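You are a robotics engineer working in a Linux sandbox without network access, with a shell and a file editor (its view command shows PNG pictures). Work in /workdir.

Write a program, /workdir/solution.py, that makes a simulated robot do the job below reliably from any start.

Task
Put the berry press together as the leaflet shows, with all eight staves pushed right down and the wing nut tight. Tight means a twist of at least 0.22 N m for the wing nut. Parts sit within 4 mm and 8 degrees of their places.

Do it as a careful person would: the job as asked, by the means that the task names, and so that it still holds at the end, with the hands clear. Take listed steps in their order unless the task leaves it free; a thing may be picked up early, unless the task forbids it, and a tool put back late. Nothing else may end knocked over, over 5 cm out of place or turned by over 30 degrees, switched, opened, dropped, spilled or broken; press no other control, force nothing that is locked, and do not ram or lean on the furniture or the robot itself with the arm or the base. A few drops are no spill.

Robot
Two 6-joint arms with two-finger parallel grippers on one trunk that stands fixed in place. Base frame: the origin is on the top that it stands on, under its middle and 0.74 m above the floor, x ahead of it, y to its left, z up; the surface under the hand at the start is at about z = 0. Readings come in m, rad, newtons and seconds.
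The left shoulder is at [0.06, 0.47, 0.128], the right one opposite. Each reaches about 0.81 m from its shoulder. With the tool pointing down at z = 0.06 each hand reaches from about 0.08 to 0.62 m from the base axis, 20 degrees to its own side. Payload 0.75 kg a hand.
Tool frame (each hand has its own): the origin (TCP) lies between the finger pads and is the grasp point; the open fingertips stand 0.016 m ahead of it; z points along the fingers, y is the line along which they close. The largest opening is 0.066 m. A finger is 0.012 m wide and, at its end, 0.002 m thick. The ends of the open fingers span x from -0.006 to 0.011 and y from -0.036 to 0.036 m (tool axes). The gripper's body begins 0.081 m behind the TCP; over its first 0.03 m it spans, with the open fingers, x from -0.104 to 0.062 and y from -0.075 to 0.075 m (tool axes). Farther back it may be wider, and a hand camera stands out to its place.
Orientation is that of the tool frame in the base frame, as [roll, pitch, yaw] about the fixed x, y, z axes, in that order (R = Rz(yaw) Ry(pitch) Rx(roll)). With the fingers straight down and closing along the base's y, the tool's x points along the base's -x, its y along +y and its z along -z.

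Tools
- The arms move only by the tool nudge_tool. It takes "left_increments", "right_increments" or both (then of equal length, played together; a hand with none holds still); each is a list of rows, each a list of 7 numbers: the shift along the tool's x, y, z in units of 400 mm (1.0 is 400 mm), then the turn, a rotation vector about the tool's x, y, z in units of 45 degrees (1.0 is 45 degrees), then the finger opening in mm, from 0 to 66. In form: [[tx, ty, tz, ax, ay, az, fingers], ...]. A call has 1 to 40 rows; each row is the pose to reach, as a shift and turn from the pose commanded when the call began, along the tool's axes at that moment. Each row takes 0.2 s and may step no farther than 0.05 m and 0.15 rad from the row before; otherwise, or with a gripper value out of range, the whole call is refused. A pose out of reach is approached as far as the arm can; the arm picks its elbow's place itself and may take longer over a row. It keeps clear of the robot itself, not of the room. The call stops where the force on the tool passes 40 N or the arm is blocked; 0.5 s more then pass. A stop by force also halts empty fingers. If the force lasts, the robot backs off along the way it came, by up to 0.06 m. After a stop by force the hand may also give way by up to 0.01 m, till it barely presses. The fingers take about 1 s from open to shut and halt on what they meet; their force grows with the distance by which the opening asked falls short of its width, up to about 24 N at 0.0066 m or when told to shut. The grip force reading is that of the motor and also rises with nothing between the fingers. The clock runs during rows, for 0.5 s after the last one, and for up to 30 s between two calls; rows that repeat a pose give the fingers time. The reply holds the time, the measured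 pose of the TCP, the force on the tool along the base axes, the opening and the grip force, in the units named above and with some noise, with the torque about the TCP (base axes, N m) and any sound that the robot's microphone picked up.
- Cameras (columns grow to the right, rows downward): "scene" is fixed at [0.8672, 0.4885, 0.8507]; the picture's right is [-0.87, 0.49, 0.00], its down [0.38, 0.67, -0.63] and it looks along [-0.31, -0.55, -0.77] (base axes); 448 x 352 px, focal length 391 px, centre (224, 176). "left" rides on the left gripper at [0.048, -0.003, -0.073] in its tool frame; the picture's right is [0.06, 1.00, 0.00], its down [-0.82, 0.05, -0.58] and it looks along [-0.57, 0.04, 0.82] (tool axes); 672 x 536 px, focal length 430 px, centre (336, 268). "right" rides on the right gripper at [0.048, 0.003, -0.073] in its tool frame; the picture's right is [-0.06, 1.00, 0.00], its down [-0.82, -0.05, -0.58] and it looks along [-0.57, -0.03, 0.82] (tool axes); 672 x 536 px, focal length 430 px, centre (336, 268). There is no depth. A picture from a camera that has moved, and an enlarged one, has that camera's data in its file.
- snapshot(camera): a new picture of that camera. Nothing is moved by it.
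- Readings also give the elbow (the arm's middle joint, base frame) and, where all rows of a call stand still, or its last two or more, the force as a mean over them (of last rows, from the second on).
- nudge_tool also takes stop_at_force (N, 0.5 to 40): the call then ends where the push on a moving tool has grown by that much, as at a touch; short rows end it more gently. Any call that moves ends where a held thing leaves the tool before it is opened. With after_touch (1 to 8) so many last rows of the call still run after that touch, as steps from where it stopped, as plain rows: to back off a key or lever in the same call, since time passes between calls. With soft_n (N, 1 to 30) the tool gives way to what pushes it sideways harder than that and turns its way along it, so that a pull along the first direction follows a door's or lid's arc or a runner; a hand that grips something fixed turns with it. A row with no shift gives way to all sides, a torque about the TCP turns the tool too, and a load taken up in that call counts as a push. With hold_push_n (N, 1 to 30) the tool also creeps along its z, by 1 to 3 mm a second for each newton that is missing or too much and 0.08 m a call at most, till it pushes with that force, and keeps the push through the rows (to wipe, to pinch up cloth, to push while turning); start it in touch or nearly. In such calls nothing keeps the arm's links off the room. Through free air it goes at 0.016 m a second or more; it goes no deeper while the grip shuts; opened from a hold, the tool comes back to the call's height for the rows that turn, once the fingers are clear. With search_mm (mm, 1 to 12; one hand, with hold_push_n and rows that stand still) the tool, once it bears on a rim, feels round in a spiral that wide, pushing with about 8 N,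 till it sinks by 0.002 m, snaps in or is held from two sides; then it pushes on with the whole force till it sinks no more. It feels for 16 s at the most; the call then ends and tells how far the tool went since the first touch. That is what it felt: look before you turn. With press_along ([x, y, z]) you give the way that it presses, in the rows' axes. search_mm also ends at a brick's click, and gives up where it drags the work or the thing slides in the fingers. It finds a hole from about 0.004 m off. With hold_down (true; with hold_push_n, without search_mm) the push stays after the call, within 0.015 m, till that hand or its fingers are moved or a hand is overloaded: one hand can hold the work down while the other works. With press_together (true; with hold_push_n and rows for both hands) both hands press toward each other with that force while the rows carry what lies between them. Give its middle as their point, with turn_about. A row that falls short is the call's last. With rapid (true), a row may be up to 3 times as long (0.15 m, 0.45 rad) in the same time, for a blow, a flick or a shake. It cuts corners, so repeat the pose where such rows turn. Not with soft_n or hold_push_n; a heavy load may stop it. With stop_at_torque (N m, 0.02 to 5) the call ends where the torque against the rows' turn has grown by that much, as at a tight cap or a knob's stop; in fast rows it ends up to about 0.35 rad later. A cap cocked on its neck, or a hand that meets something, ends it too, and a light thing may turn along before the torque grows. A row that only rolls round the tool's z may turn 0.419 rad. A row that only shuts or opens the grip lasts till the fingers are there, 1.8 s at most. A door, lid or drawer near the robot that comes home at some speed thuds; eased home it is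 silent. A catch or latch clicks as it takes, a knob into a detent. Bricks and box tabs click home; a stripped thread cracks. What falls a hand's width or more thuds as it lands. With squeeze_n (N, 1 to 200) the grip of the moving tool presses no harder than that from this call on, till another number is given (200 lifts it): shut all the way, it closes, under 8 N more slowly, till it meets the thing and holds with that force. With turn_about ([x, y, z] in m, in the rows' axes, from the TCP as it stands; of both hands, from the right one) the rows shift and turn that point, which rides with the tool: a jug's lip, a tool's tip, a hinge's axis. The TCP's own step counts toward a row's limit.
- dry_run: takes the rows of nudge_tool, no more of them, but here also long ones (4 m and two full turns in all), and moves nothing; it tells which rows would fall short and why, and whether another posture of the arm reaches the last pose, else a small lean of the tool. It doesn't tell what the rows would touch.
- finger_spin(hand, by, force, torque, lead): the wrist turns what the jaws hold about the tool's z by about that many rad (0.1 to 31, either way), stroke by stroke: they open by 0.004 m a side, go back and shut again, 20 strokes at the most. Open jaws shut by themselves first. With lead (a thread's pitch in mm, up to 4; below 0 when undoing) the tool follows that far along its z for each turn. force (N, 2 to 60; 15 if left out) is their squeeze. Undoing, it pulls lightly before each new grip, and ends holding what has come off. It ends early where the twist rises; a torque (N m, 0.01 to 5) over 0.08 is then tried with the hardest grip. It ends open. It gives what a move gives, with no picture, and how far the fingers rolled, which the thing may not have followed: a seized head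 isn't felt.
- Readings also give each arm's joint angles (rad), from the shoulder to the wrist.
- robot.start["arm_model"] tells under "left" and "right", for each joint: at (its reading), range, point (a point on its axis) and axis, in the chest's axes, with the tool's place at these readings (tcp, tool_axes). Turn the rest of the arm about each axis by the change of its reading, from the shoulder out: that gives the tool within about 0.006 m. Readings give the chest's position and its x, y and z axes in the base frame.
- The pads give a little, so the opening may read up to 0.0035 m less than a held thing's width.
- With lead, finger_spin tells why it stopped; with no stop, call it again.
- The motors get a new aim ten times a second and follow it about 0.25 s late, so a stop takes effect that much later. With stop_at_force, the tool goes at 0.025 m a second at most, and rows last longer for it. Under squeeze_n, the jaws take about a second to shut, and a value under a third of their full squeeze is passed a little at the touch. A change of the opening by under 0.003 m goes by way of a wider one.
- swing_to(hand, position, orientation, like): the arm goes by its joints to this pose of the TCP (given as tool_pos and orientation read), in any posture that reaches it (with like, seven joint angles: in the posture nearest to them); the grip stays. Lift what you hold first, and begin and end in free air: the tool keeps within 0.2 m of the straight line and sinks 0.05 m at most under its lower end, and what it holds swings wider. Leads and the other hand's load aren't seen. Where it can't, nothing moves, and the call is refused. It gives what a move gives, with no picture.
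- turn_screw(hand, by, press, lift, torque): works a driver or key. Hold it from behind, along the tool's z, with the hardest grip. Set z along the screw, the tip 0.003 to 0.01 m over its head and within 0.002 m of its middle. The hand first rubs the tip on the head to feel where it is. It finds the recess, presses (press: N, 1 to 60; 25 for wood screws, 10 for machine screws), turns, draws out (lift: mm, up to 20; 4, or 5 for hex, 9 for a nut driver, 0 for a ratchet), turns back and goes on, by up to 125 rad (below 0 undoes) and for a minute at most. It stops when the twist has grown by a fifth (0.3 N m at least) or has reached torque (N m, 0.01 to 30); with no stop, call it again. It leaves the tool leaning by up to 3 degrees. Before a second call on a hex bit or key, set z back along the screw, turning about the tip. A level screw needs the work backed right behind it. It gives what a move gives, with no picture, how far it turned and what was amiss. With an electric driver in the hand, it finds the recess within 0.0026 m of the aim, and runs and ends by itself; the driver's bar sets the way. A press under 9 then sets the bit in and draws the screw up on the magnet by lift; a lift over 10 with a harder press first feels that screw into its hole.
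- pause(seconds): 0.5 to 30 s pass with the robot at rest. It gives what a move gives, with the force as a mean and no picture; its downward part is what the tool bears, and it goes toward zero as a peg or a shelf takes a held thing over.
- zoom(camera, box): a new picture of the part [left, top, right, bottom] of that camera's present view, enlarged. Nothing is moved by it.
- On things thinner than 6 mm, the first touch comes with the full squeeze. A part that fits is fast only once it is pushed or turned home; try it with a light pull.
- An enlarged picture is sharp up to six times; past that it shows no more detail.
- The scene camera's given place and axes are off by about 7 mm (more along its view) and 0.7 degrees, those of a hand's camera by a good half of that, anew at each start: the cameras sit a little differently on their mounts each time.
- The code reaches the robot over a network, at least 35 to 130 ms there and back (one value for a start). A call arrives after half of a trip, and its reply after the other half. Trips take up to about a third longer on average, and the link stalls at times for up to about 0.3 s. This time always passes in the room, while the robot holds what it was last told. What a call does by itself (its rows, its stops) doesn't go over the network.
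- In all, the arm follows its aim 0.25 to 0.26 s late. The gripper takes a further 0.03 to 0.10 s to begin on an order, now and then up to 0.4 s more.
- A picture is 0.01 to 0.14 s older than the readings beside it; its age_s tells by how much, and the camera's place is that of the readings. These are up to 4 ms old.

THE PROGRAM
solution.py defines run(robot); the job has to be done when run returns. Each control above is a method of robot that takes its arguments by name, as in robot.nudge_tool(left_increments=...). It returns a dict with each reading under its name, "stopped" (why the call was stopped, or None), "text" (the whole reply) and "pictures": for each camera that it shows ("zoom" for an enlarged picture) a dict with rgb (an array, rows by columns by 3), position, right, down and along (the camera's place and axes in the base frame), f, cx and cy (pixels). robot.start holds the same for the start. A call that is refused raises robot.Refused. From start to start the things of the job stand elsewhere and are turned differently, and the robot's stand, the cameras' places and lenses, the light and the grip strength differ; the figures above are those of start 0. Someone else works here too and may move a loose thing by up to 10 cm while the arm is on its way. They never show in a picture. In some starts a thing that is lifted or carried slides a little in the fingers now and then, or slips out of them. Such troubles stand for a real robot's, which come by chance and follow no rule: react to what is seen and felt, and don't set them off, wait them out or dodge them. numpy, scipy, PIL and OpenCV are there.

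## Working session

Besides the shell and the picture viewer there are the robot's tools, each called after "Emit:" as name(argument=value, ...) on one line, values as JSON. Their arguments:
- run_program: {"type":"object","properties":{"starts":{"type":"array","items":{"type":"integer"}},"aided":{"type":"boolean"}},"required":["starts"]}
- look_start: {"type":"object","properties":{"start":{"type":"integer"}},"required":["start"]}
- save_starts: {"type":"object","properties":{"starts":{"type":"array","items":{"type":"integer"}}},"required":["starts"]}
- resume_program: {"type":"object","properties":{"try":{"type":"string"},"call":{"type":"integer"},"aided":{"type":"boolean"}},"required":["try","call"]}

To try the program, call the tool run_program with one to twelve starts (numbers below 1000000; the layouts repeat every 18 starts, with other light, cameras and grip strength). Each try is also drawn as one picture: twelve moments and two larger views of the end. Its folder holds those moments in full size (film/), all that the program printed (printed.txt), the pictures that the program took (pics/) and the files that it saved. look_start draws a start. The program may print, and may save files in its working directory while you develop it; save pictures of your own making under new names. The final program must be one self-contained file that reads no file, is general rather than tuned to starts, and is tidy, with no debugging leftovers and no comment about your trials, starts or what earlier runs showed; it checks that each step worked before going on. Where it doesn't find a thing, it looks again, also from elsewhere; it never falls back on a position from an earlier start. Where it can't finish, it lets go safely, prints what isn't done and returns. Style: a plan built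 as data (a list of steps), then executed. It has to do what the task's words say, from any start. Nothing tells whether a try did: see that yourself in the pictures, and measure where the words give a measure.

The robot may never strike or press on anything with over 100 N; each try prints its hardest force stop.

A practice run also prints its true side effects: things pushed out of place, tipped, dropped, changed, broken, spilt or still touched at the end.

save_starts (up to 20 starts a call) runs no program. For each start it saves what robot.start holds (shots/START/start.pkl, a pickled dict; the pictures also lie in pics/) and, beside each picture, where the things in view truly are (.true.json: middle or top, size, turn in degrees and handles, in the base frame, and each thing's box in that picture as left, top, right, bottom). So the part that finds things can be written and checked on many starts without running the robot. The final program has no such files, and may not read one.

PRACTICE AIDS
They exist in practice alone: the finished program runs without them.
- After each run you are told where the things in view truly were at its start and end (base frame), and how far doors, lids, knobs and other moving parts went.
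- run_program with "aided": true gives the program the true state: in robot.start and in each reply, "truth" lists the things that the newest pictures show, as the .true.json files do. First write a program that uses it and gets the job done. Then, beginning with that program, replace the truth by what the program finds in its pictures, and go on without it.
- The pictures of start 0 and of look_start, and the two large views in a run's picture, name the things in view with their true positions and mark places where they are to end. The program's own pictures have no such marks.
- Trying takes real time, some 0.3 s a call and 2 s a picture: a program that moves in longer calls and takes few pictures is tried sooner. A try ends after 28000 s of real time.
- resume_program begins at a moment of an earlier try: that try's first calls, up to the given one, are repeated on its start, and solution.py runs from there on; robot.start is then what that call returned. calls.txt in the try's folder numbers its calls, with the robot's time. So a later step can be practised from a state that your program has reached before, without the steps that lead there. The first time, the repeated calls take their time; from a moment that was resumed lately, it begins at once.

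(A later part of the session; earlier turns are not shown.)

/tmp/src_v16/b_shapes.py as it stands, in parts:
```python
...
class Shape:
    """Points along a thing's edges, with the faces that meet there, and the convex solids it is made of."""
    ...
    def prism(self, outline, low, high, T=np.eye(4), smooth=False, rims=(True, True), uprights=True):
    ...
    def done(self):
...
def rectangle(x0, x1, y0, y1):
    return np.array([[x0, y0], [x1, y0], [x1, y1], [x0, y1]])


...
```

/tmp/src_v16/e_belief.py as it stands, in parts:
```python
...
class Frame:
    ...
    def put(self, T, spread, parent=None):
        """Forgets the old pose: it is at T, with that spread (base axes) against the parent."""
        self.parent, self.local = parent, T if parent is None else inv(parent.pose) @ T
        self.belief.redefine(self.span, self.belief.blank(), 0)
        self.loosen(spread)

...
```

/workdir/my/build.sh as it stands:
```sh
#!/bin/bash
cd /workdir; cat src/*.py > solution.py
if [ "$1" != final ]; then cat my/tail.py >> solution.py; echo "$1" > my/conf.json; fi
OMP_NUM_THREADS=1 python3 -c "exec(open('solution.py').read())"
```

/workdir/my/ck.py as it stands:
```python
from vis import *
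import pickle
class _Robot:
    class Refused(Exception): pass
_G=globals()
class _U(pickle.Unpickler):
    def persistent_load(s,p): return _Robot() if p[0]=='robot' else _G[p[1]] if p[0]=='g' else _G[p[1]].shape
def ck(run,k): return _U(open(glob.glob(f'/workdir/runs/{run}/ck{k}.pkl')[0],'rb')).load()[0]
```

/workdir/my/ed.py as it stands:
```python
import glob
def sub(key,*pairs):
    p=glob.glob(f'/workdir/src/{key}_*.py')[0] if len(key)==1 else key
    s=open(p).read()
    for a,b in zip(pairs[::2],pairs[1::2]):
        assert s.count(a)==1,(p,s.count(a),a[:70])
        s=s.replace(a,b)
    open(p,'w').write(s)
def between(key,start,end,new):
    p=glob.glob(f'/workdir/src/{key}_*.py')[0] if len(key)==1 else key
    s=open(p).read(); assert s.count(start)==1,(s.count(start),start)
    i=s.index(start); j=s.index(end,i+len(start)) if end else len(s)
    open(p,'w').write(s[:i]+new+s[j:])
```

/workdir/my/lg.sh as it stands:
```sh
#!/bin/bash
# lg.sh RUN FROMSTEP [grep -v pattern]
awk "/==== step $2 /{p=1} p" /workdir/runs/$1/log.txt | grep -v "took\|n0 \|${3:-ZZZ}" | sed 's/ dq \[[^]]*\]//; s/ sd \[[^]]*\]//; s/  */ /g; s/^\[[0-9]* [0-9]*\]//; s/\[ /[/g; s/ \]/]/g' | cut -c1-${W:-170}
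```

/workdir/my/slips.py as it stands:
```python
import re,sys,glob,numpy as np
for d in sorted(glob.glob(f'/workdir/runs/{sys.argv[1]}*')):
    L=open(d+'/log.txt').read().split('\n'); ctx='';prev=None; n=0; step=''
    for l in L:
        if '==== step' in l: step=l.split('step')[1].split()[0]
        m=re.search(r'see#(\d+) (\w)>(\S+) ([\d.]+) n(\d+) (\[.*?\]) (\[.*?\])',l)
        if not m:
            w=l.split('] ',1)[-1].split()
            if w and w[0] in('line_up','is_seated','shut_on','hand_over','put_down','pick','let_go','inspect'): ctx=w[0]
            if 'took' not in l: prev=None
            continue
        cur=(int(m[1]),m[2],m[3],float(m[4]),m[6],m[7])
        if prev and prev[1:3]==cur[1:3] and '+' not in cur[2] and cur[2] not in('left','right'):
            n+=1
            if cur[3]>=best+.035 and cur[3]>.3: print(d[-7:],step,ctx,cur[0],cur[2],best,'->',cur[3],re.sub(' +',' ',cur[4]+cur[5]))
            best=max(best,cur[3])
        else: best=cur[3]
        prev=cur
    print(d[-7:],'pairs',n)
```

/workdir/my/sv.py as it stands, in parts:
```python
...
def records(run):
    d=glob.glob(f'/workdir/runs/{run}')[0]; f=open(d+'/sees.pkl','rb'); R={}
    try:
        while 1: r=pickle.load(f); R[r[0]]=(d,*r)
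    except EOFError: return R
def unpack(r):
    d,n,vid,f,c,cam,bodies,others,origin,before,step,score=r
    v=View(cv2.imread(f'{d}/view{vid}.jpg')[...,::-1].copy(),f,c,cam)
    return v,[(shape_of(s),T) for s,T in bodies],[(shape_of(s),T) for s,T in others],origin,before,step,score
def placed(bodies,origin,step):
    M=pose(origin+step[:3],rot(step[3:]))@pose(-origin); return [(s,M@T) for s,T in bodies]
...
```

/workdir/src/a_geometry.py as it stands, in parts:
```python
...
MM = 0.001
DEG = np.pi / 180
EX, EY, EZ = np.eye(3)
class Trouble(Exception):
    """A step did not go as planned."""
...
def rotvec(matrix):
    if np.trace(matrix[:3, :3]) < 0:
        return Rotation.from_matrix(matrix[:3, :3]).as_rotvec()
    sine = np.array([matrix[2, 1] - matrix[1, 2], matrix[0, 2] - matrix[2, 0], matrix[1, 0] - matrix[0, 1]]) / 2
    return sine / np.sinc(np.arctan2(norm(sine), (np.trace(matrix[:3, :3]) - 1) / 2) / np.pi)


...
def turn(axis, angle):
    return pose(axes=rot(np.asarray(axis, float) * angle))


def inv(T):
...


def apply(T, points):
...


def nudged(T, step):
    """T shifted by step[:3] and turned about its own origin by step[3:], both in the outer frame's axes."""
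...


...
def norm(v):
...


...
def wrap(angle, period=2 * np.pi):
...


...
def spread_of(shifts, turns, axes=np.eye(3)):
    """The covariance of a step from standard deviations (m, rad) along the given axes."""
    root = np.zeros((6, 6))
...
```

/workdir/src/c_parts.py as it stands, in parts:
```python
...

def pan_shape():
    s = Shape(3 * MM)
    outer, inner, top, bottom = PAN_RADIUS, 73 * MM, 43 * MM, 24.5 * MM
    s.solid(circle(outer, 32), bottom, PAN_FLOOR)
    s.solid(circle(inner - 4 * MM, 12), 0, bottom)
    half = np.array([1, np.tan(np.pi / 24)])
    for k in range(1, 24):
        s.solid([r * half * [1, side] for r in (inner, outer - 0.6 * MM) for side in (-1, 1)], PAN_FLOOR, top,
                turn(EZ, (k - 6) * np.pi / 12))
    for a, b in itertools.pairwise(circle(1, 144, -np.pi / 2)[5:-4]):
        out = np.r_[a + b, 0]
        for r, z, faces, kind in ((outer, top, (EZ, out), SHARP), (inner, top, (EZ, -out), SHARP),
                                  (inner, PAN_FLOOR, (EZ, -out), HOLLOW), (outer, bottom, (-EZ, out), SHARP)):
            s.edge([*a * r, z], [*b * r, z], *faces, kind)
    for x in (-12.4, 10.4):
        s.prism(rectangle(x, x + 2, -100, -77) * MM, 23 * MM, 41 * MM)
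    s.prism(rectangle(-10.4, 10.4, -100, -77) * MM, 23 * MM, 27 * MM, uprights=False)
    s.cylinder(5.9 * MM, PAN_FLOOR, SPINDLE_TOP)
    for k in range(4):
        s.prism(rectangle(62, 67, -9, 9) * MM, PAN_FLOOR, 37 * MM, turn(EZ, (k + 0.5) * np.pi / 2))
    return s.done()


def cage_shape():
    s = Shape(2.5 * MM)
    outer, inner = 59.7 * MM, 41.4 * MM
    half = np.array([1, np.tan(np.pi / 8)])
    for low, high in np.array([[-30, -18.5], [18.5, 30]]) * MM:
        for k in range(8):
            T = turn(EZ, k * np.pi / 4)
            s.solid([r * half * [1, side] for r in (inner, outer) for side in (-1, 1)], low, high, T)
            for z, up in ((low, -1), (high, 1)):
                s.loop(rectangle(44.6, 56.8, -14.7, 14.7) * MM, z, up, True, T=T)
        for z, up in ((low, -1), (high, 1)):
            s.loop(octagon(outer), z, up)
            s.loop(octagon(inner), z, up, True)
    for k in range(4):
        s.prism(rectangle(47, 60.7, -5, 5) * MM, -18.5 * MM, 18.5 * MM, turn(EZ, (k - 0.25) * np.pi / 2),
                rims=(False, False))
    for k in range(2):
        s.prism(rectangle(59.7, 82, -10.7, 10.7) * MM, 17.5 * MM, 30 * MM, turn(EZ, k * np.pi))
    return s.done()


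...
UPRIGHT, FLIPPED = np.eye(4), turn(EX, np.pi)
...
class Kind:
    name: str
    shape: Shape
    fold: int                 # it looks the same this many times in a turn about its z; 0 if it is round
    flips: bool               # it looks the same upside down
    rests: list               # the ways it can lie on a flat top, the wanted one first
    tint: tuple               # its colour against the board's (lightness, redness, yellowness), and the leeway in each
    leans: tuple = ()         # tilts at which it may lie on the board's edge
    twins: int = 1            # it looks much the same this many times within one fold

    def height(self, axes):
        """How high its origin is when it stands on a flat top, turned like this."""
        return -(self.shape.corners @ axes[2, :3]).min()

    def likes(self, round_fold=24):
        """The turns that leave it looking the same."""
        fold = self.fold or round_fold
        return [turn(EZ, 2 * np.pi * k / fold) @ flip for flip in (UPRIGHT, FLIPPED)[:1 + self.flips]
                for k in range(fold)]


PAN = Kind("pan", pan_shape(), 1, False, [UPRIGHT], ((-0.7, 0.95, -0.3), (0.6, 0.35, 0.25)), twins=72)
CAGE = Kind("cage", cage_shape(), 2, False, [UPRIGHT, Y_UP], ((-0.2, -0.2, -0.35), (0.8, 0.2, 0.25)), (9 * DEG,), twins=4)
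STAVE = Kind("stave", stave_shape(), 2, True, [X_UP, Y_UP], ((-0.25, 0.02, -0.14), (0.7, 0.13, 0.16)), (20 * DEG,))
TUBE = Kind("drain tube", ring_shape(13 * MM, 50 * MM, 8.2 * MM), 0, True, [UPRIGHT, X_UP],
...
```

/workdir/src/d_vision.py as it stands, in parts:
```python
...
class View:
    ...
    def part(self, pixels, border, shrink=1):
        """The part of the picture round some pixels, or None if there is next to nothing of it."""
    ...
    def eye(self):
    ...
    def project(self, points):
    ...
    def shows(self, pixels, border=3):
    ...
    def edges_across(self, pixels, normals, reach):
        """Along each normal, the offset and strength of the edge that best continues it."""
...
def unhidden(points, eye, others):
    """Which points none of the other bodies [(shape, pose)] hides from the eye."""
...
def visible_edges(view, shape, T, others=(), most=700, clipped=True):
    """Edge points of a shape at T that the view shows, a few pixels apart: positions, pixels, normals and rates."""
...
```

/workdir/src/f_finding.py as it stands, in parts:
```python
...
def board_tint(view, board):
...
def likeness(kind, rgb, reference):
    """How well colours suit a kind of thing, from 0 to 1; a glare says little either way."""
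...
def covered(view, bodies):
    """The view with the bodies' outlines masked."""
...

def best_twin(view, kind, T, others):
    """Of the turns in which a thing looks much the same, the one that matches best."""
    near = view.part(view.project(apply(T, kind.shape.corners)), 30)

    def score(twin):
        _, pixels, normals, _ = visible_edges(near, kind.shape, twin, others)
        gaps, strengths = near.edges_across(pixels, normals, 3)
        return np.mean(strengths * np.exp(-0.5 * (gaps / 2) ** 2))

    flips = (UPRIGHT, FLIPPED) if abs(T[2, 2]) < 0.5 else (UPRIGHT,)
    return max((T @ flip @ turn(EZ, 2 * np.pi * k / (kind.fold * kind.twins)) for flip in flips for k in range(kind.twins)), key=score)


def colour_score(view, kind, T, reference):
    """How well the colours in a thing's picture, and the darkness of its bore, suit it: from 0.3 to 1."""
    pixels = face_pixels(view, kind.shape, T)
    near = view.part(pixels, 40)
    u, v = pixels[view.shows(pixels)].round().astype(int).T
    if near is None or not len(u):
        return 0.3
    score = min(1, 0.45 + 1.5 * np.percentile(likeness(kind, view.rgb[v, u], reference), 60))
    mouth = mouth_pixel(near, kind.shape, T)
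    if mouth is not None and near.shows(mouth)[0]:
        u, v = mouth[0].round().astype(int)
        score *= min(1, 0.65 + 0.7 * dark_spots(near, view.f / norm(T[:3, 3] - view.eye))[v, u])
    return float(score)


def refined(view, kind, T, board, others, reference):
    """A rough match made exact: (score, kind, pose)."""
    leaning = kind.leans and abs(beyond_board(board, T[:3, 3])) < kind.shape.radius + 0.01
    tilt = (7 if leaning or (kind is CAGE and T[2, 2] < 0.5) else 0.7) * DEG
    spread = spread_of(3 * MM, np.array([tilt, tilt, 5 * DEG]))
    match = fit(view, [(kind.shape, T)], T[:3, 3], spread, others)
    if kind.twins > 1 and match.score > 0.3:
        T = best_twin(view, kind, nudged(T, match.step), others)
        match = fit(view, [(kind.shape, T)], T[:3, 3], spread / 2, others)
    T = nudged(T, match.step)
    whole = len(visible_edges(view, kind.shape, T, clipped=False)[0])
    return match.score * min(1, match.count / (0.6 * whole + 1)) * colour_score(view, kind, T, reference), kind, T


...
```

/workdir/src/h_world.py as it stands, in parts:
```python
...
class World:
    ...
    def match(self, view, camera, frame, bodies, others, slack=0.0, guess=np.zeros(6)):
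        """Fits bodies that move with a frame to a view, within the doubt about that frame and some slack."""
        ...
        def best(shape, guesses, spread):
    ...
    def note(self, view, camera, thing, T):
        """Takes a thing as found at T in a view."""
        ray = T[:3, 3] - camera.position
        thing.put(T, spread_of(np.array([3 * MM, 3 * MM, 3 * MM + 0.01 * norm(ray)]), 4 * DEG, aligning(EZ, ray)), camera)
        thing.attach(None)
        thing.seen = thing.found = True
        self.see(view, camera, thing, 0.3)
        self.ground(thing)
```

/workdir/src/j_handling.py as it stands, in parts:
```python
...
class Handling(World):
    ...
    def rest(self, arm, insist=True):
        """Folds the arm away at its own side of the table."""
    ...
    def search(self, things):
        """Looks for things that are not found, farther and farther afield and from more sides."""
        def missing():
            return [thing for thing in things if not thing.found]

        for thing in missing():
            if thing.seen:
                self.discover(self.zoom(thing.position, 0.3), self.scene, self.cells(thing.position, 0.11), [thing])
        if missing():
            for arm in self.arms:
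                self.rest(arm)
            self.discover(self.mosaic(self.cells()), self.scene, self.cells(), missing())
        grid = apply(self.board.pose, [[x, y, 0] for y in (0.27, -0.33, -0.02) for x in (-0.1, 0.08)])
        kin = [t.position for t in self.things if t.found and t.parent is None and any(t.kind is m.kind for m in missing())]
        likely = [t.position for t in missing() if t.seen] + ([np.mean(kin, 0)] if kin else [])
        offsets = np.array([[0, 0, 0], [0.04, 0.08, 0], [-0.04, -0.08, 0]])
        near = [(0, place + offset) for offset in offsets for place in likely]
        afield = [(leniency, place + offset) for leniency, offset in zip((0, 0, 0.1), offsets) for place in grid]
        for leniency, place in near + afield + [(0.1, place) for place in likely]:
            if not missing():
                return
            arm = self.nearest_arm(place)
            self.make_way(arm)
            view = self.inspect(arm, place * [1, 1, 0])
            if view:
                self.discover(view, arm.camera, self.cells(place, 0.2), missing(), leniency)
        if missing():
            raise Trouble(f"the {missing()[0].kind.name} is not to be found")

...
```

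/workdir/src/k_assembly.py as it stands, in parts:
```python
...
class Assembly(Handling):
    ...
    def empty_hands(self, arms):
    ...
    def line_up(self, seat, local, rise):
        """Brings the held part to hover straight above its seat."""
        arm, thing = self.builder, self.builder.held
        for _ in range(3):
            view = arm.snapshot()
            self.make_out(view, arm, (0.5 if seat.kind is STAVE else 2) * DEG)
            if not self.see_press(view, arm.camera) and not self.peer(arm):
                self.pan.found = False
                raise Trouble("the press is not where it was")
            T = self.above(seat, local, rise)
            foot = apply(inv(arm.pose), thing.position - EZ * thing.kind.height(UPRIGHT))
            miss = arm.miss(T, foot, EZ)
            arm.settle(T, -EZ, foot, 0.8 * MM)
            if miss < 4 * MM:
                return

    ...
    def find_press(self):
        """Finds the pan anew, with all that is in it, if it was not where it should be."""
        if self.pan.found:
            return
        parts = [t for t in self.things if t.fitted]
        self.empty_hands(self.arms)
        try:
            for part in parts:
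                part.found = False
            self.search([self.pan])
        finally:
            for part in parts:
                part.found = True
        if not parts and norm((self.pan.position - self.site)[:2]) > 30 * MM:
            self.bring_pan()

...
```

```bash
cd /workdir/my; python3 - <<'EOF'
from ed import *
sub('c','''def pan_shape():
    s = Shape(3 * MM)
''','''def spout():
    s = Shape(2 * MM)
    for x in (-12.4, 10.4):
        s.prism(rectangle(x, x + 2, -100, -77) * MM, 23 * MM, 41 * MM)
    s.prism(rectangle(-10.4, 10.4, -100, -77) * MM, 23 * MM, 27 * MM, uprights=False)
    return s


def handles():
    s = Shape(2.5 * MM)
    for k in range(2):
        s.prism(rectangle(59.7, 82, -10.7, 10.7) * MM, 17.5 * MM, 30 * MM, turn(EZ, k * np.pi))
    return s


def pan_shape():
    s = spout()
''','''    for x in (-12.4, 10.4):
        s.prism(rectangle(x, x + 2, -100, -77) * MM, 23 * MM, 41 * MM)
    s.prism(rectangle(-10.4, 10.4, -100, -77) * MM, 23 * MM, 27 * MM, uprights=False)
    s.cylinder''','''    s.cylinder''','s = Shape(2 * MM)','s = Shape(3 * MM)',
'''def cage_shape():
    s = Shape(2.5 * MM)
''','''def cage_shape():
    s = handles()
''','''                rims=(False, False))
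    for k in range(2):
        s.prism(rectangle(59.7, 82, -10.7, 10.7) * MM, 17.5 * MM, 30 * MM, turn(EZ, k * np.pi))
''','''                rims=(False, False))
''','''    twins: int = 1            # it looks much the same this many times within one fold
''','''    twins: int = 1            # it looks much the same this many times within one fold
    ears: Shape = None        # what sticks out and tells those twins apart
''','''(0.6, 0.35, 0.25)), twins=72)''','''(0.6, 0.35, 0.25)), (), 72, spout().done())''',
'''(9 * DEG,), twins=4)''','''(9 * DEG,),
            4, handles().done())''')
between('f','def best_twin(','def colour_score(','''def ear_evidence(view, kind, T, others, reference):
    """How well the edges and colours in a view bear out a thing's ears at T; what is hidden counts neither way."""
    bodies = [(kind.shape, T), *others]
    _, pixels, normals, _ = visible_edges(view, kind.ears, T, bodies)
    skin = apply(T, kind.ears.skin)
    spots = view.project(skin[unhidden(skin, view.eye, bodies)])
    u, v = spots[view.shows(spots)].round().astype(int).T
    if not len(pixels):
        return 0.0
    gaps, strengths = view.edges_across(pixels, normals, 3)
    return ((strengths * np.exp(-0.5 * (gaps / 2) ** 2) - 0.25).sum() / len(kind.ears.points)
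            + (likeness(kind, view.rgb[v, u], reference) - 0.25).sum() / len(skin))


def best_twin(view, kind, T, others, reference):
    """Of the turns in which a thing looks much the same, the one that matches best."""
    near = view.part(view.project(T[:3, 3] + kind.shape.radius * np.vstack([np.eye(3), -np.eye(3)])), 40)
    flips = (UPRIGHT, FLIPPED) if abs(T[2, 2]) < 0.5 else (UPRIGHT,)
    twins = [T @ flip @ turn(EZ, 2 * np.pi * k / (kind.fold * kind.twins)) for flip in flips for k in range(kind.twins)]
    return max(twins, key=lambda twin: ear_evidence(near, kind, twin, others, reference))


''')
sub('f','T = best_twin(view, kind, nudged(T, match.step), others)','T = best_twin(view, kind, nudged(T, match.step), others, reference)')
sub('k','''                self.pan.found = False
                raise Trouble("the press is not where it was")''','''                self.rest(arm)
                self.pan.found = False
                raise Trouble("the press is not where it was")''','''        parts = [t for t in self.things if t.fitted]
        self.empty_hands(self.arms)
''','''        parts = [t for t in self.things if t.fitted]
''')
EOF
cd ..; my/build.sh '{}'; cd my; cat > t30.py <<'EOF'
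from sv import *
from ck import ck
for d in sorted(glob.glob('/workdir/runs/01[89]*')+glob.glob('/workdir/runs/021*')):
    run=d.split('/')[-1]; R=records(run); board=ck(run,1).board.pose; out=[]
    for n,r in R.items():
        if n>110 or len(r[6])!=1 or r[6][0][0] not in('PAN','CAGE') or r[5][2,3]<.6: continue
        v,b,o,origin,before,step,score=unpack(r); kind=globals()[r[6][0][0]]; T=placed(b,origin,step)[0][1]
        if score<.45: continue
        ref=board_tint(v,board); vv=covered(v,o)
        E=np.array([ear_evidence(vv,kind,T@turn(EZ,2*np.pi*k/(kind.fold*kind.twins)),o,ref) for k in range(kind.twins)])
        if kind is PAN: k=E.argmax(); rest=np.delete(E,(np.arange(-3,4)+k)%72).max(); out.append('P%d:%.2f/%.2f'%(wrap(k*5,360),E[k],rest))
        else: k=E.argmax(); out.append('C%d:%.2f/%.2f'%(k,E[k],np.delete(E,k).max()))
    print(run[1:3],run[9:],' '.join(out))
EOF
OMP_NUM_THREADS=1 python3 t30.py
```

```text
18 18 P0:0.31/-0.01 C0:0.57/0.31 P0:0.35/0.01
18 19 P0:0.30/0.02 C0:0.47/0.11 P0:0.20/0.02
18 20 C0:0.48/0.07 P0:0.35/-0.00 P0:0.29/0.05
18 24 P0:0.22/-0.02 C0:0.55/0.10 P0:0.16/-0.03 P60:0.03/0.02
18 27 P0:0.16/0.03 C0:0.53/0.35 P0:0.20/0.02
18 28 P0:0.24/0.02 C0:0.27/0.20 P0:0.15/0.00
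18 30 C0:0.47/0.17 P0:0.29/-0.00 P0:0.20/0.02
18 34 P0:0.23/-0.03 C0:0.55/0.23 P0:0.22/0.01
19 21 P0:0.30/-0.03 C0:0.37/0.11 P0:0.23/0.01
19 22 P0:0.26/-0.03 C0:0.43/0.18 P0:0.25/-0.01
19 23 P0:0.28/0.01 C0:0.50/0.12 C0:0.27/0.13 P0:0.18/0.04
19 26 P0:0.16/0.01 C0:0.50/0.15 P0:0.15/0.02
19 29 P0:0.30/-0.03 C0:0.56/0.32 P0:0.38/-0.00
19 42 P0:0.24/0.04 C0:0.55/0.14 C0:0.49/0.26 C0:0.49/0.24 C0:0.49/0.24 P0:0.23/0.03 P0:0.13/0.00
19 46 C0:0.29/0.20 P0:0.32/0.02 C0:0.53/0.23 P0:0.21/0.01
19 48 P0:0.28/-0.03 C0:0.38/0.06 P0:0.17/-0.00
21 25 C0:0.58/0.09 P0:0.18/-0.03 P0:0.25/-0.01
21 26 P0:0.16/0.01 C0:0.49/0.15 P0:0.07/0.01
21 29 P0:0.30/-0.04 C0:0.56/0.32 C0:0.57/0.32 P0:0.35/-0.01
21 31 P0:0.29/-0.04 C0:0.64/0.28 P-180:0.26/0.07
21 32 P0:0.27/0.00 C0:0.44/0.11 P0:0.10/0.00
21 33 P0:0.22/-0.01 C0:0.44/0.14 P0:0.27/0.02
21 35 C0:0.47/0.13 P0:0.27/-0.03 P0:0.16/0.05
21 42 P0:0.23/0.03 C0:0.56/0.13 P0:0.18/0.02 P10:0.03/0.01
```

```bash
cd /workdir/my; python3 - <<'EOF'
from ed import *
sub('f','''def best_twin(view, kind, T, others, reference):
    """Of the turns in which a thing looks much the same, the one that matches best."""''','''def best_twin(view, kind, T, others, reference, before=None):
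    """Of the turns in which a thing looks much the same, the one that matches best; in doubt, the one it had before."""''',
'''    return max(twins, key=lambda twin: ear_evidence(near, kind, twin, others, reference))''',
'''    return max(twins, key=lambda twin: ear_evidence(near, kind, twin, others, reference)
               - (0 if before is None else 0.1 * min(1, norm(rotvec(inv(before) @ twin)) / (40 * DEG))))''')
sub('h','''        ray = T[:3, 3] - camera.position
        thing.put(T, spread_of(np.array([3''','''        view.camera, ray = camera.pose, T[:3, 3] - camera.position
        if thing.kind is PAN and thing.seen:
            T = best_twin(view, PAN, T, self.bodies(), board_tint(view, self.board.pose), thing.pose)
        thing.put(T, spread_of(np.array([3''')
sub('k','''        pan.found = False
        self.search([pan])
''','''        self.rest(arm)
        pan.found = False
        self.search([pan])
''')
EOF
cd ..; W=130 my/lg.sh 021_start26 11 's>stave\|s>block\|s>collar\|s>nut\|s>plate' | head -100
```

```text
 ==== step 11 fit the drain tube
 is_seated drain tube
 search 
 search 
 l 20 rows at [310. 500. 278.] err [-0.1 -0.4 -0.3] 0.2° w45.9
 pick right drain tube 
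 r 18 rows at [476. -371. 112.] err [-0.8 0.4 0.2] 0.4° w43.9
 see#270 r>cage+8 0.60 n78 [0.3 0.3 0.3] [0.1 -0.1 0.]
 see#271 r>block 0.86 n202 [0.1 -2. -0.2] [-0.2 -0.1 -0.3]
 see#272 r>tube 0.81 n170 [-0.6 0.4 0.8] [-0.2 0.8 -0.3]
 r 9 rows at [477. -370. 57.] err [0.2 1.1 0.3] 0.4° w43.9
 shut_on right drain tube 
 PRINT fit the drain tube: the drain tube slipped out of the fingers
 recover
 nudge_tool {} | stopped in row 1 (right hand): the held thing left the tool; the commanded pose is now the measured one | ["left 
 SOUND ['heard: thud, thud']
 r 28 rows at [309. -498. 276.] err [-0.8 2.2 -1.8] 0.7° w12.1
 is_seated drain tube
 search 
 inspect right 
 r 14 rows at [495. -374. 214.] err [0. -3.1 -5.5] 0.7° w12.1
 see#278 r>cage+8 0.57 n842 [0.4 0.3 0.2] [-0. 0. -0.1]
 see#279 r>block 0.74 n135 [-0.1 0. -0.4] [0.1 0. 0.2]
 see#280 r>pan 0.53 n322 [-0.1 -0.1 0.3] [0. 0. 0.]
 inspect right 
 r 10 rows at [500. -304. 215.] err [0.7 -0.8 -4.] 0.5° w12.1
 see#281 r>cage+8 0.59 n1076 [0.1 -0.1 0.3] [0. 0. -0.]
 see#282 r>pan 0.60 n242 [0.1 0.1 -0.] [0. 0. -0.]
 see#283 r>block 0.73 n179 [0.1 0. -0.4] [-0.2 -0.2 -0.2]
 inspect right 
 r 12 rows at [456. -454. 221.] err [1.1 0.2 1.5] 0.3° w12.1
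 see#284 r>plate 0.75 n313 [0.6 -0.5 1.] [0.2 -0.1 0.1]
 see#285 r>block 0.75 n172 [0.2 -0.1 0.6] [0. 0. 0.2]
 r 13 rows at [310. -499. 283.] err [-0.7 1.1 4.8] 0.9° w12.1
 inspect left 
 l 14 rows at [432. 326. 215.] err [0.4 -0. -1.3] 0.2° w45.9
 see#287 l>nut 0.79 n174 [0.3 0.9 -1.1] [0.1 -0. 0.]
 inspect left 
 l 11 rows at [539. 348. 206.] err [-0.2 -0.2 -3.] 0.3° w45.9
 see#289 l>nut 0.76 n204 [0.9 0.3 -0.3] [-0. -0.1 0.1]
 see#290 l>collar 0.74 n159 [0.1 0.2 0.] [-0.1 -0.1 0.1]
 l 16 rows at [309. 500. 281.] err [-0.7 -0.2 2.6] 0.5° w45.9
 inspect right 
 r 15 rows at [435. -268. 217.] err [1.3 -2.6 -3.2] 1.0° w12.1
 see#291 r>cage+8 0.62 n823 [0.1 -0.1 -0.] [0. 0. -0.]
 see#292 r>pan 0.59 n245 [-0.3 0.1 0.4] [0. 0. -0.]
 see#293 r>block 0.34 n104 [-0.2 -0.2 0.1] [-0.1 -0. -0.1]
 inspect right 
 r 11 rows at [543. -294. 207.] err [0.2 -0.3 -5.3] 0.6° w12.1
 see#294 r>block 0.72 n258 [0.1 0.4 -0.7] [-0.1 -0.1 0.1]
 r 17 rows at [309. -498. 285.] err [-1.3 2. 6.7] 1.2° w12.1
 inspect left 
 l 21 rows at [382. 86. 208.] err [0.1 -0.2 -0.5] 0.1° w45.9
 see#295 l>cage+8 0.57 n308 [1.4 0.7 1.4] [-0.1 -0.1 0.1]
 see#296 l>pan 0.62 n122 [-0.1 -0.5 0.3] [0. -0.1 -0.]
 inspect left 
 l 11 rows at [500. 122. 173.] err [-0.7 0.7 -3.1] 0.4° w45.9
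 see#298 l>block 0.07 n39 [-0.2 0. -0.3] [0. -0. -0.]
 inspect left 
 l 16 rows at [474. 409. 215.] err [1.4 -0.2 -0.8] 0.4° w45.9
 see#299 l>collar 0.84 n126 [-0.7 0.8 -0.9] [-0. 0.2 0.1]
 see#300 l>nut 0.72 n95 [-0. -0. -0.4] [-0.1 -0.1 0.]
 inspect left 
 l 11 rows at [578. 419. 208.] err [0.8 0.1 -0.9] 0.3° w45.9
 see#301 l>collar 0.83 n162 [0.3 -0. -0.1] [-0. -0.2 -0.1]
 see#302 l>nut 0.75 n226 [0.5 0. -0.7] [0.1 -0. 0.1]
 l 15 rows at [308. 500. 279.] err [-1.7 0.4 1.6] 0.7° w45.9
 inspect right 
 r 16 rows at [414. -231. 206.] err [3.4 -3.3 -6.2] 1.0° w12.1
 see#303 r>cage+8 0.59 n1128 [0.4 0.1 0.3] [0.1 -0. 0.]
 see#304 r>pan 0.60 n297 [-0.2 -0.1 0.5] [-0. -0. -0.]
 see#305 r>block 0.73 n221 [-0. -0.1 -0.] [-0.1 -0.1 -0.]
 inspect right 
 r 16 rows at [554. -236. 194.] err [0. -2.1 -4.5] 0.7° w12.1
 r 18 rows at [310. -498. 284.] err [-0.3 1.9 6.3] 1.0° w12.1
 inspect left 
 l 19 rows at [443. 135. 210.] err [-0.2 -0.7 -5.4] 0.5° w45.9
 inspect left 
 l 11 rows at [558. 172. 193.] err [-0.5 0.4 -2.6] 0.6° w45.9
 inspect left 
 l 13 rows at [392. 241. 218.] err [1.2 -0.6 2.3] 0.1° w45.9
 see#308 l>tube 0.42 n136 [-5.5 1.2 0.6] [-1.9 0. -0.1]
 search 
 relay drain tube right
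 pick left drain tube 
 l 27 rows at [317. 256. 63.] err [0. 0.6 -0.7] 0.4° w33.6
 see#309 l>tube 0.36 n139 [-1.3 -2.7 0.2] [0.2 0. 0.2]
 PRINT fit the drain tube: the drain tube is not where it was
 recover
 l 23 rows at [309. 500. 282.] err [-1.2 -0.3 3.6] 0.7° w33.6
 is_seated drain tube
 search 
 inspect left 
 l 17 rows at [324. 182. 215.] err [0.2 0.3 -0.6] 0.4° w33.6
 see#315 l>tube 0.61 n80 [-4.1 -8.6 -2.3] [-3.7 0.3 -0.1]
 search 
 relay drain tube right
 push drain tube
 PRINT fit the drain tube: neither hand can get at the drain tube
 recover
```

View /workdir/runs/021_start26/film.png

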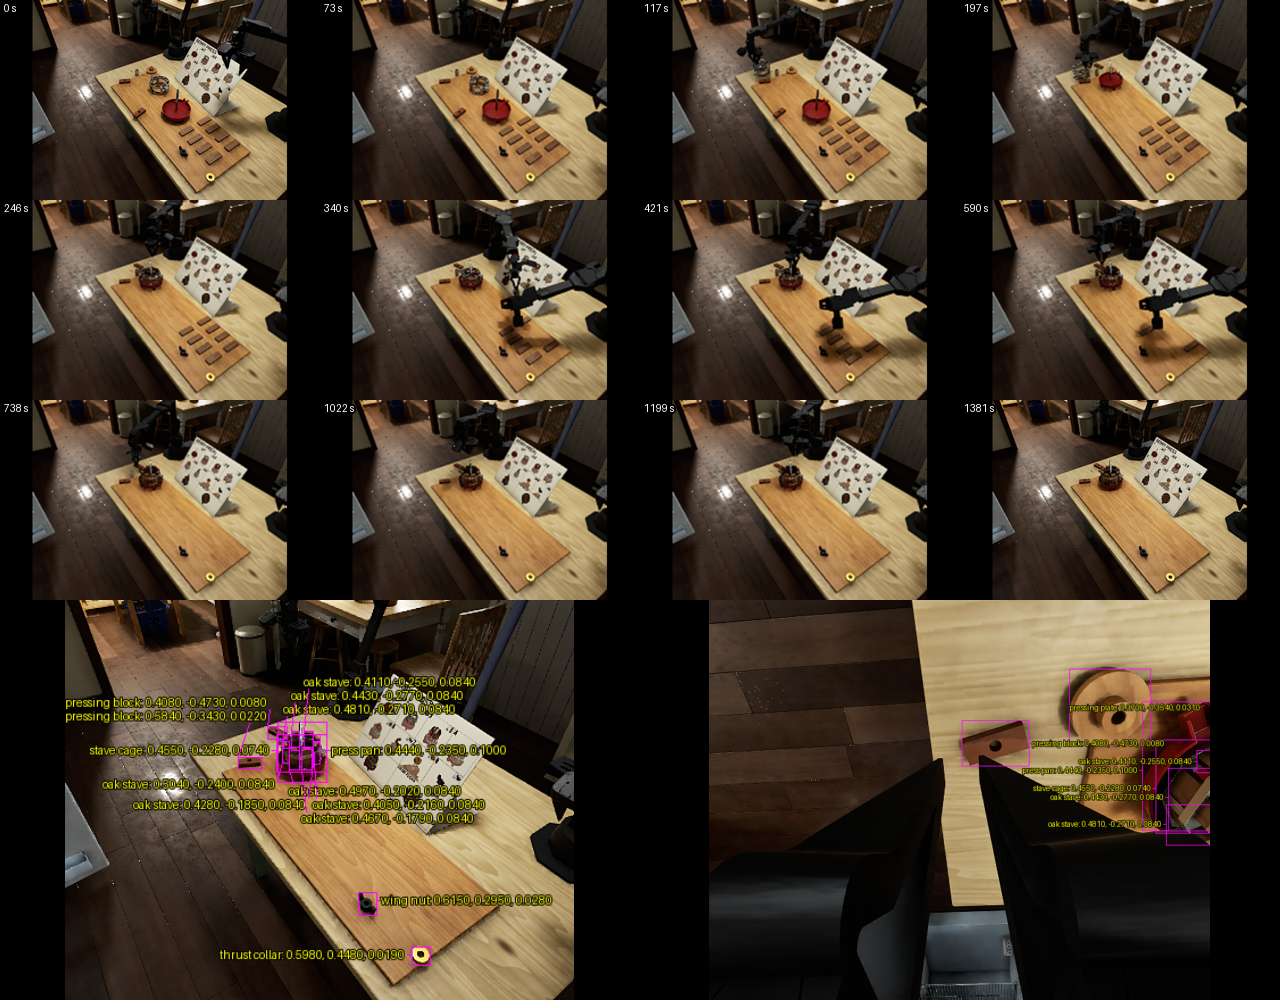

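```bash
cd /workdir/my; python3 slips.py 021 | grep -v "pan\|is_seated" | cut -c1-110 | head -40; python3 slips.py 019 | grep -v "pan\|is_seated"| cut -c1-110 | head -40; grep -n -B6 -A3 "PRINT fit stave 1" ../runs/021_start26/log.txt | cut -c1-150; grep -n -A1 "shut_on right drain tube" ../runs/021_start26/log.txt | head; grep -n "nudge_tool" ../runs/021_start26/calls.txt | sed -n 1,2p | cut -c1-300
```

```text
start25 0 inspect 28 stave 0.79 -> 0.83 [0.7 0.5 0.6][-0. -0.1 -0.3]
start25 3 hand_over 90 stave 0.67 -> 0.75 [-0.1 1.1 -1.6][ 0.9 -3.4 -3.3]
start25 4 pick 106 stave 0.68 -> 0.81 [ 0. -1.2 0.3][ 0.1 0.1 -0.2]
start25 4 hand_over 111 stave 0.64 -> 0.76 [-2.6 2.1 -0.5][ 2.9 0.5 -0.4]
start25 5 hand_over 132 stave 0.74 -> 0.8 [ 0.9 3. -1.6][-0.3 -0.1 -0.9]
start25 6 hand_over 151 stave 0.8 -> 0.85 [ 0.4 0.6 -0.5][-1. 1.6 0.7]
start25 6 hand_over 153 stave 0.7 -> 0.78 [-0.4 1.9 -1.7][ 2.2 -0.6 0. ]
start25 7 hand_over 174 stave 0.73 -> 0.8 [ 0. 1.8 -2.2][ 0.8 -1.6 -1.1]
start25 8 hand_over 195 stave 0.75 -> 0.81 [ 0.2 1.6 -2.4][ 0.6 -1.9 -1.5]
start25 9 hand_over 216 stave 0.77 -> 0.85 [-0.1 0.9 -2.1][ 0.8 -1.5 -1.4]
start25 10 hand_over 236 stave 0.78 -> 0.83 [ 0. 1.5 -2.2][ 0.8 -1.5 -1.4]
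start25 16 put_down 391 nut 0.43 -> 0.54 [-1.1 1. 0.8][-0.1 -0.5 -5.1]
start25 16 line_up 403 nut 0.24 -> 0.42 [ 0.1 0.1 -2.3][-0.1 0.4 -0.2]
start25 pairs 102
start26 0 inspect 27 stave 0.78 -> 0.86 [0.1 0.4 0.7][-0.1 0. 0. ]
start26 1 let_go 64 stave 0.76 -> 0.8 [ 0.1 0.2 -0.3][ 0.1 -0. 0. ]
start26 3 pick 97 stave 0.65 -> 0.74 [ 0.2 -0.6 0.2][ 0. -0.1 -0. ]
start26 3 hand_over 102 stave 0.63 -> 0.69 [-1.6 1.2 -2. ][2.8 1.6 1.6]
start26 5 hand_over 144 stave 0.64 -> 0.74 [ 0.9 2.1 -2. ][ 1.1 -0.1 -0.1]
start26 6 hand_over 165 stave 0.62 -> 0.72 [ 0.6 0.6 -2.3][ 1.3 -1.3 -1.2]
start26 7 hand_over 186 stave 0.67 -> 0.74 [ 0.9 1.3 -2.4][ 0.5 -0.3 -0.6]
start26 9 shut_on 229 stave 0.63 -> 0.71 [ 1. 3.2 -3. ][-0.6 -0.4 -1.2]
start26 10 hand_over 249 stave 0.69 -> 0.78 [ 1.2 1.4 -1.6][ 1. -1.5 -1.3]
start26 pairs 86
start29 0 inspect 26 stave 0.7 -> 0.8 [ 0.3 -0.1 -1.5][-0.2 0.2 -0.1]
start29 0 inspect 27 stave 0.8 -> 0.85 [ 0.3 0.1 -0.6][-0.3 -0.1 0. ]
start29 0 inspect 41 stave 0.0 -> 0.85 [ 0.2 0.1 -1. ][0. 0.1 0. ]
start29 1 pick 44 block 0.06 -> 0.8 [ 0. -0. 0.][-0.1 -0.2 -0. ]
start29 1 pick 57 block 0.8 -> 0.87 [-2. -3.3 -2.7][ 0.2 0. -0.1]
start29 4 pick 107 stave 0.67 -> 0.79 [-0.1 -0.4 -0. ][ 0. 0.2 -0.2]
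start29 4 hand_over 112 stave 0.64 -> 0.68 [ 0.9 1.3 -0.4][ 0.1 -0.5 0.5]
start29 5 pick 128 stave 0.71 -> 0.75 [-0.2 -0.1 0.1][ 0. 0.1 -0.2]
start29 5 pick 129 stave 0.75 -> 0.8 [ 0.2 0. -0.1][-0.1 0.5 0.4]
start29 5 hand_over 133 stave 0.55 -> 0.6 [ 1.2 -1. 0.5][-0.1 -1.5 -1.5]
start29 7 hand_over 175 stave 0.55 -> 0.73 [1.3 0.8 0.1][ 2.3 -1. 0.6]
start29 8 hand_over 196 stave 0.61 -> 0.66 [ 1.1 1.6 -0.5][ 0.1 -0.3 0.2]
start29 9 hand_over 216 stave 0.57 -> 0.73 [ 1. -1.1 2. ][ 1.3 -2.9 -0.9]
start29 9 shut_on 218 stave 0.71 -> 0.79 [-0.9 2.5 -1.7][0.6 1.9 1.9]
start29 10 hand_over 235 stave 0.65 -> 0.69 [0.9 0.5 0.5][-0.2 -1.1 -0.5]
start29 16 line_up 369 nut 0.57 -> 0.63 [0.2 0.2 0.2][-0.1 0.3 1.1]
start21 3 hand_over 64 stave 0.68 -> 0.77 [ 1.8 1.2 -1.2][ 2.7 -1. -0.7]
start21 4 pick 80 stave 0.63 -> 0.79 [-0.1 -0.7 0.4][ 0. -0. -0.2]
start21 4 hand_over 85 stave 0.66 -> 0.7 [ 0.5 0.1 -0. ][ 2.2 -0.3 -1.3]
start21 5 hand_over 106 stave 0.69 -> 0.8 [ 2.3 2.5 -2. ][ 0.8 -1.7 -1.2]
start21 6 hand_over 127 stave 0.69 -> 0.8 [ 1.1 2.3 -1.8][ 1.3 -1.7 -0.6]
start21 7 hand_over 148 stave 0.66 -> 0.81 [ 1.1 1.3 -1. ][ 1.3 -2.4 -1.5]
start21 8 hand_over 169 stave 0.69 -> 0.76 [ 0.6 0.8 -0.7][ 2.2 -0.8 0.2]
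start21 8 line_up 173 stave 0.59 -> 0.64 [-0.5 -0.7 -1. ][-0.6 0.6 -0.1]
start21 9 hand_over 188 stave 0.8 -> 0.84 [ 0. 0.9 -1.5][-1.6 1.3 0.2]
start21 9 hand_over 190 stave 0.68 -> 0.83 [ 1.2 2.1 -2.3][ 1.3 -1.5 -1. ]
start21 10 hand_over 207 stave 0.74 -> 0.84 [ 0.2 1.4 -0.8][-2.8 1.2 0.2]
start21 10 hand_over 209 stave 0.67 -> 0.78 [0.7 0.7 0.8][ 2.4 -0.8 0.2]
start21 13 pick 265 block 0.0 -> 0.83 [ 0.4 -0.7 -0.6][-0.1 -0. 0.3]
start21 15 line_up 316 block 0.69 -> 0.76 [ 0.1 0.2 -0.4][-0.4 0.1 0. ]
start21 16 line_up 343 nut 0.47 -> 0.52 [0. 0.1 0.2][-0.8 0.4 0.9]
start21 pairs 94
start22 3 pick 60 stave 0.76 -> 0.84 [ 0.7 -0.4 -0.5][-0. -0. -0.1]
start22 3 hand_over 65 stave 0.63 -> 0.69 [ 2.5 3.8 -2.2][ 0. -0.2 0.2]
start22 4 pick 82 stave 0.72 -> 0.78 [-0.2 -0.2 0.1][ 0.1 -0.2 0.2]
start22 4 line_up 90 stave 0.57 -> 0.63 [ 0.1 0.3 -1.6][-0.3 0.3 -0. ]
start22 5 pick 102 stave 0.7 -> 0.77 [ 0.6 -0.3 -0.3][-0.1 0. 0. ]
start22 5 pick 103 stave 0.77 -> 0.83 [-0.3 -0.1 -0.1][ 0.1 -0. 0.1]
start22 5 hand_over 107 stave 0.77 -> 0.81 [ 0.4 0.6 -0.9][ 0. 0.2 -0.3]
start22 5 line_up 111 stave 0.4 -> 0.54 [-0.3 1. -1.9][ 0.3 -0.2 -0.1]
start22 6 hand_over 128 stave 0.61 -> 0.7 [-0.6 0.3 -0.1][ 1.7 -1. -0.1]
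start22 6 line_up 132 stave 0.51 -> 0.61 [-0.8 0.5 -0.3][ 0.3 0. -0.1]
start22 7 pick 144 stave 0.84 -> 0.88 [ 0.3 -0.1 -0.4][ 0.1 0. -0.1]
start22 8 hand_over 170 stave 0.71 -> 0.75 [-0.1 1.1 -1.2][ 2.3 -0.1 1.1]
start22 8 shut_on 172 stave 0.64 -> 0.71 [ 1. -0.2 -1.2][-1.2 0.4 -0.2]
start22 9 line_up 195 stave 0.42 -> 0.59 [-0. 1.1 -0.5][ 0.6 -0.5 -0.2]
start22 10 hand_over 208 stave 0.81 -> 0.89 [ 0.4 1. -1.5][-2.4 1.2 -1.2]
start22 10 hand_over 210 stave 0.62 -> 0.73 [-0.3 0.5 0.3][ 2.3 -1.3 1.1]
start22 pairs 90
start23 0 inspect 21 stave 0.72 -> 0.76 [-0.5 0.4 0.7][ 0.1 -0.2 0.1]
start23 1 pick 35 cage 0.08 -> 0.75 [ 0. -0. 0.][-0. 0. -0.]
start23 1 let_go 64 block 0.0 -> 0.84 [ 0.6 -0.4 -2.5][-0. -0.3 -0.3]
start23 3 pick 82 stave 0.65 -> 0.72 [ 1.3 -1.5 0.2][ 0.2 -0.1 -0.5]
start23 3 pick 83 stave 0.72 -> 0.77 [ 1.2 0.1 -2.1][-0. -0.4 -0. ]
start23 3 pick 98 stave 0.63 -> 0.7 [ 0.6 -0.7 -0.2][ 0.1 0.1 -0.1]
start23 3 pick 99 stave 0.7 -> 0.78 [ 0.6 -0. -1. ][-0. -0.2 0. ]
163-[87 232]   l 14 rows at [423. 401.  87.] err [-0.4 -0.1 -0.2] 0.2° dq [-0. -2.  4.  1. -4. -4.] w46.0
164-[88 232]   see#80 l>stave 0.79 n183 [ 0.6 -0.5  0. ] [ 0.1 -0.1 -0.2] sd [2.  1.  1.4]
165-[88 232]   see#81 l>stave 0.77 n210 [ 0.7 -1.2 -0.4] [ 0.1 -0.1 -0.4] sd [1.1 0.8 1.3]
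166-[88 232]   see#82 l>stave 0.80 n135 [-0.4 -0.4 -0.1] [ 0.2 -0.1  0. ] sd [2.1 2.1 1.1]
167-[89 235]   l 9 rows at [422. 400.  33.] err [-0.   0.6  1.4] 0.3° dq [-3. -2. -2.  2.  6.  0.] w46.0
168-[89 235] shut_on left stave 
169:[91 238] PRINT fit stave 1: the stave slipped out of the fingers
170-[91 238] recover
171-[92 239] nudge_tool {} | stopped in row 1 (left hand): the held thing left the tool; the commanded pose is now the measured one | ["left joints al
172-[95 245]   l 15 rows at [311. 500. 278.] err [ 1.   0.4 -0.2] 0.5° dq [ 2.  0.  0. -4. -5.  8.] w12.0
620:[307 735] shut_on right drain tube 
621-[309 738] PRINT fit the drain tube: the drain tube slipped out of the fingers
2:2 10.6 s nudge_tool
4:4 14.1 s nudge_tool
```

```bash
cd /workdir/my; for r in 016 018 019 021; do python3 slips.py $r; done | grep -v "pan\|is_seated\|inspect\|pairs\| pick " | python3 -c "
import sys,re,numpy as np
for l in sys.stdin:
    a,b=[np.array(x.split(),float) for x in re.findall(r'\[(.*?)\]',l)]
    if np.linalg.norm(a)>4.6 or np.linalg.norm(b)>6: print(l.strip()[:110])
"; cd ..; grep -h "PRINT.*slipped\|PRINT.*made out" runs/01[6-9]*/log.txt runs/02*/log.txt | cut -c1-100
```

```text
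start18 15 put_down 305 collar 0.77 -> 0.82 [ 2.2 -4. -2.4][0.2 1.1 0.5]
start19 3 hand_over 70 stave 0.67 -> 0.84 [-1.2 -0.1 -5.3][2. 1.3 1.4]
start27 16 put_down 360 nut 0.23 -> 0.34 [ 0.4 -1.1 -0.1][0.3 0. 6. ]
start27 16 put_down 361 nut 0.34 -> 0.41 [ 0.5 -1.2 -0.2][0.1 0.2 8.4]
start28 3 shut_on 73 stave 0.75 -> 0.8 [ 0.1 3.3 -3.6][0.5 0.4 0.5]
start28 5 shut_on 127 stave 0.58 -> 0.8 [-0.7 3.5 -5. ][-1.8 3.9 3.4]
start34 9 line_up 212 stave 0.49 -> 0.64 [-0.6 4.8 -1.7][9.9 0.9 0.6]
start22 3 hand_over 65 stave 0.63 -> 0.69 [ 2.5 3.8 -2.2][ 0. -0.2 0.2]
start26 11 line_up 280 tube 0.58 -> 0.83 [0.6 2.4 1.2][13.6 -0.9 0.3]
start29 11 line_up 263 tube 0.65 -> 0.78 [2.3 2.5 0.3][ 7.4 -5. -0.3]
start46 3 hand_over 80 stave 0.64 -> 0.73 [-4.9 0.9 -1.9][ 0.2 -1.1 -0.5]
start32 16 put_down 334 nut 0.4 -> 0.47 [-0.1 -0.5 1.1][1.1 0.4 6.3]
start35 9 hand_over 199 stave 0.73 -> 0.77 [-2.1 -1.7 -0.9][ 4.7 -4.5 -1.5]
start35 16 line_up 344 nut 0.16 -> 0.37 [3.6 7.2 2.9][-12.9 8.9 -0.9]
start42 7 hand_over 172 stave 0.82 -> 0.86 [-0.4 -2.7 -1.7][ 6.5 -1.4 1.3]
[149 371] PRINT fit stave 4: the stave slipped out of the fingers
[361 865] PRINT fit the wing nut: the wing nut slipped out of the fingers
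[90 240] PRINT fit stave 1: the stave slipped out of the fingers
[324 773] PRINT fit the drain tube: the drain tube slipped out of the fingers
[443 1070] PRINT fit the wing nut: the wing nut slipped out of the fingers
[26 94] PRINT bring the pan within reach: the cage slipped out of the fingers
[26 95] PRINT bring the pan within reach: the cage slipped out of the fingers
[91 238] PRINT fit stave 1: the stave slipped out of the fingers
[309 738] PRINT fit the drain tube: the drain tube slipped out of the fingers
```

```bash
cd /workdir; W=110 my/lg.sh 019_start26 3 | sed -n 1,19p; echo; W=110 my/lg.sh 019_start26 11 | sed -n 5,20p; echo;  W=110 my/lg.sh 021_start42 1 | sed -n 4,18p; echo; W=110 my/lg.sh 019_start42 1 | sed -n 4,14p
```

```text
 ==== step 3 fit stave 1
 is_seated stave
 fetch_stave
 pick left stave 
 l 14 rows at [424. 400. 87.] err [0.4 0.4 0.2] 0.2° w46.1
 see#80 l>stave 0.79 n182 [0.5 -0.5 0.2] [0.1 -0.1 -0.2]
 see#81 l>stave 0.76 n210 [0.8 -1.1 -0.2] [0.1 -0.2 -0.4]
 see#82 l>stave 0.81 n135 [-0.2 -0.4 -0.1] [0. -0.1 0.1]
 l 9 rows at [423. 400. 34.] err [0.2 1.7 1.7] 0.4° w46.1
 l 5 rows at [423. 400. 33.] err [0.4 1.4 1.6] 0.3° w46.1
 shut_on left stave 
 l 5 rows at [422. 400. 74.] err [-0.1 1.6 -2.8] 0.5° w27.0
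 hand_over
 l 19 rows at [397. 142. 108.] err [1.7 1.6 -2.7] 0.5° w27.0
 see#83 l>stave 0.84 n135 [0.3 0.7 -1.4] [-0.1 1.5 1.2]
 see#84 l>stave 0.86 n134 [0.3 0.8 -1.6] [-0.2 1.7 1.3]
 r 40 rows at [355. 66. 193.] err [-0.7 -0.7 1.7] 0.1° w29.0
 see#85 r>stave 0.65 n158 [-3.3 1.8 0.1] [0.9 -0.4 -0.4]
 see#86 r>stave 0.70 n159 [-2. 2.6 -1.5] [-0.1 -1.6 -1.8]

 l 20 rows at [311. 499. 279.] err [0.6 -0.6 0.8] 0.3° w46.2
 pick right drain tube 
 r 49 rows at [484. -359. 114.] err [-0.1 1.6 0.5] 0.6° w43.9
 see#277 r>plate 0.85 n374 [-0.4 -1.8 0.3] [0.4 0. 0.1]
 see#278 r>tube 0.52 n175 [-2.3 -4.6 -1.] [-0.4 -0.4 0.7]
 r 9 rows at [476. -376. 58.] err [0.3 0.6 -0.4] 0.2° w43.9
 shut_on right drain tube 
 r 5 rows at [477. -377. 104.] err [1.4 -0. 0.8] 0.6° w24.2
 r 25 rows at [455. -232. 254.] err [-1. -0.1 0.3] 0.2° w24.2
 line_up drain tube 
 see#279 r>tube 0.58 n199 [0.1 1.3 0.9] [8.4 0.8 0.2]
 see#280 r>tube 0.83 n196 [0.6 2.4 1.2] [13.6 -0.9 0.3]
 see#281 r>pan+9 0.60 n1128 [-0.7 -0.6 -0.2] [0. 0. 0.]
 see#282 r>pan+9 0.59 n1135 [-0.7 -0.6 -0.3] [0. 0. 0.3]
 see#283 r>pan 0.55 n183 [-0.9 -0.3 0.1] [-0. 0.1 -0.]
 see#284 r>cage+8 0.60 n939 [0.1 -0.3 -0.3] [0.1 -0. 0.]

 relay cage right
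 pick right cage 
 r 23 rows at [429. -273. 138.] err [0.5 0.4 1.7] 0.5° w35.9
 see#43 r>collar 0.87 n112 [-4.8 2.3 3.6] [1.2 0.6 0.3]
 see#44 r>cage 0.77 n353 [-0.5 0. 0.8] [0.2 -0.5 0.2]
 r 9 rows at [427. -272. 81.] err [0.4 -0.9 -0.5] 0.3° w35.9
 shut_on right cage 
 r 5 rows at [426. -272. 120.] err [-0.6 -0.7 -6.5] 1.1° w17.5
 put_down right 
 r 34 rows at [560. -525. 93.] err [-1. 2.3 -1.9] 0.6° w17.5
 see#45 r>tube 0.82 n160 [0.6 1.5 1.3] [0.2 -0.1 -0.1]
 see#46 r>cage 0.72 n229 [0.1 0.5 0.5] [-0.4 -0. 0.3]
 see#47 r>cage 0.73 n228 [0.1 0.5 0.5] [-0.4 0. 0.3]
 r 4 rows at [561. -529. 77.] err [-0.6 -1.2 -0.1] 0.2° w17.5
 let_go right 

 relay cage right
 pick right cage 
 r 23 rows at [428. -273. 137.] err [0.1 0.3 0.5] 0.3° w35.9
 see#33 r>collar 0.87 n113 [-4.8 2.3 3.6] [1.2 0.5 0.2]
 see#34 r>cage 0.77 n425 [-0.5 -0. 0.8] [0.2 -0.5 0.1]
 r 9 rows at [427. -272. 81.] err [0.8 -0.3 -0.4] 0.2° w35.9
 shut_on right cage 
 r 5 rows at [426. -272. 120.] err [-0.3 -0.8 -6.8] 1.0° w17.5
 put_down right 
 nudge_tool {} | stopped in row 9 (right hand): the held thing left the tool; the commanded pose is now the me
 PRINT bring the pan within reach: the cage slipped out of the fingers
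```

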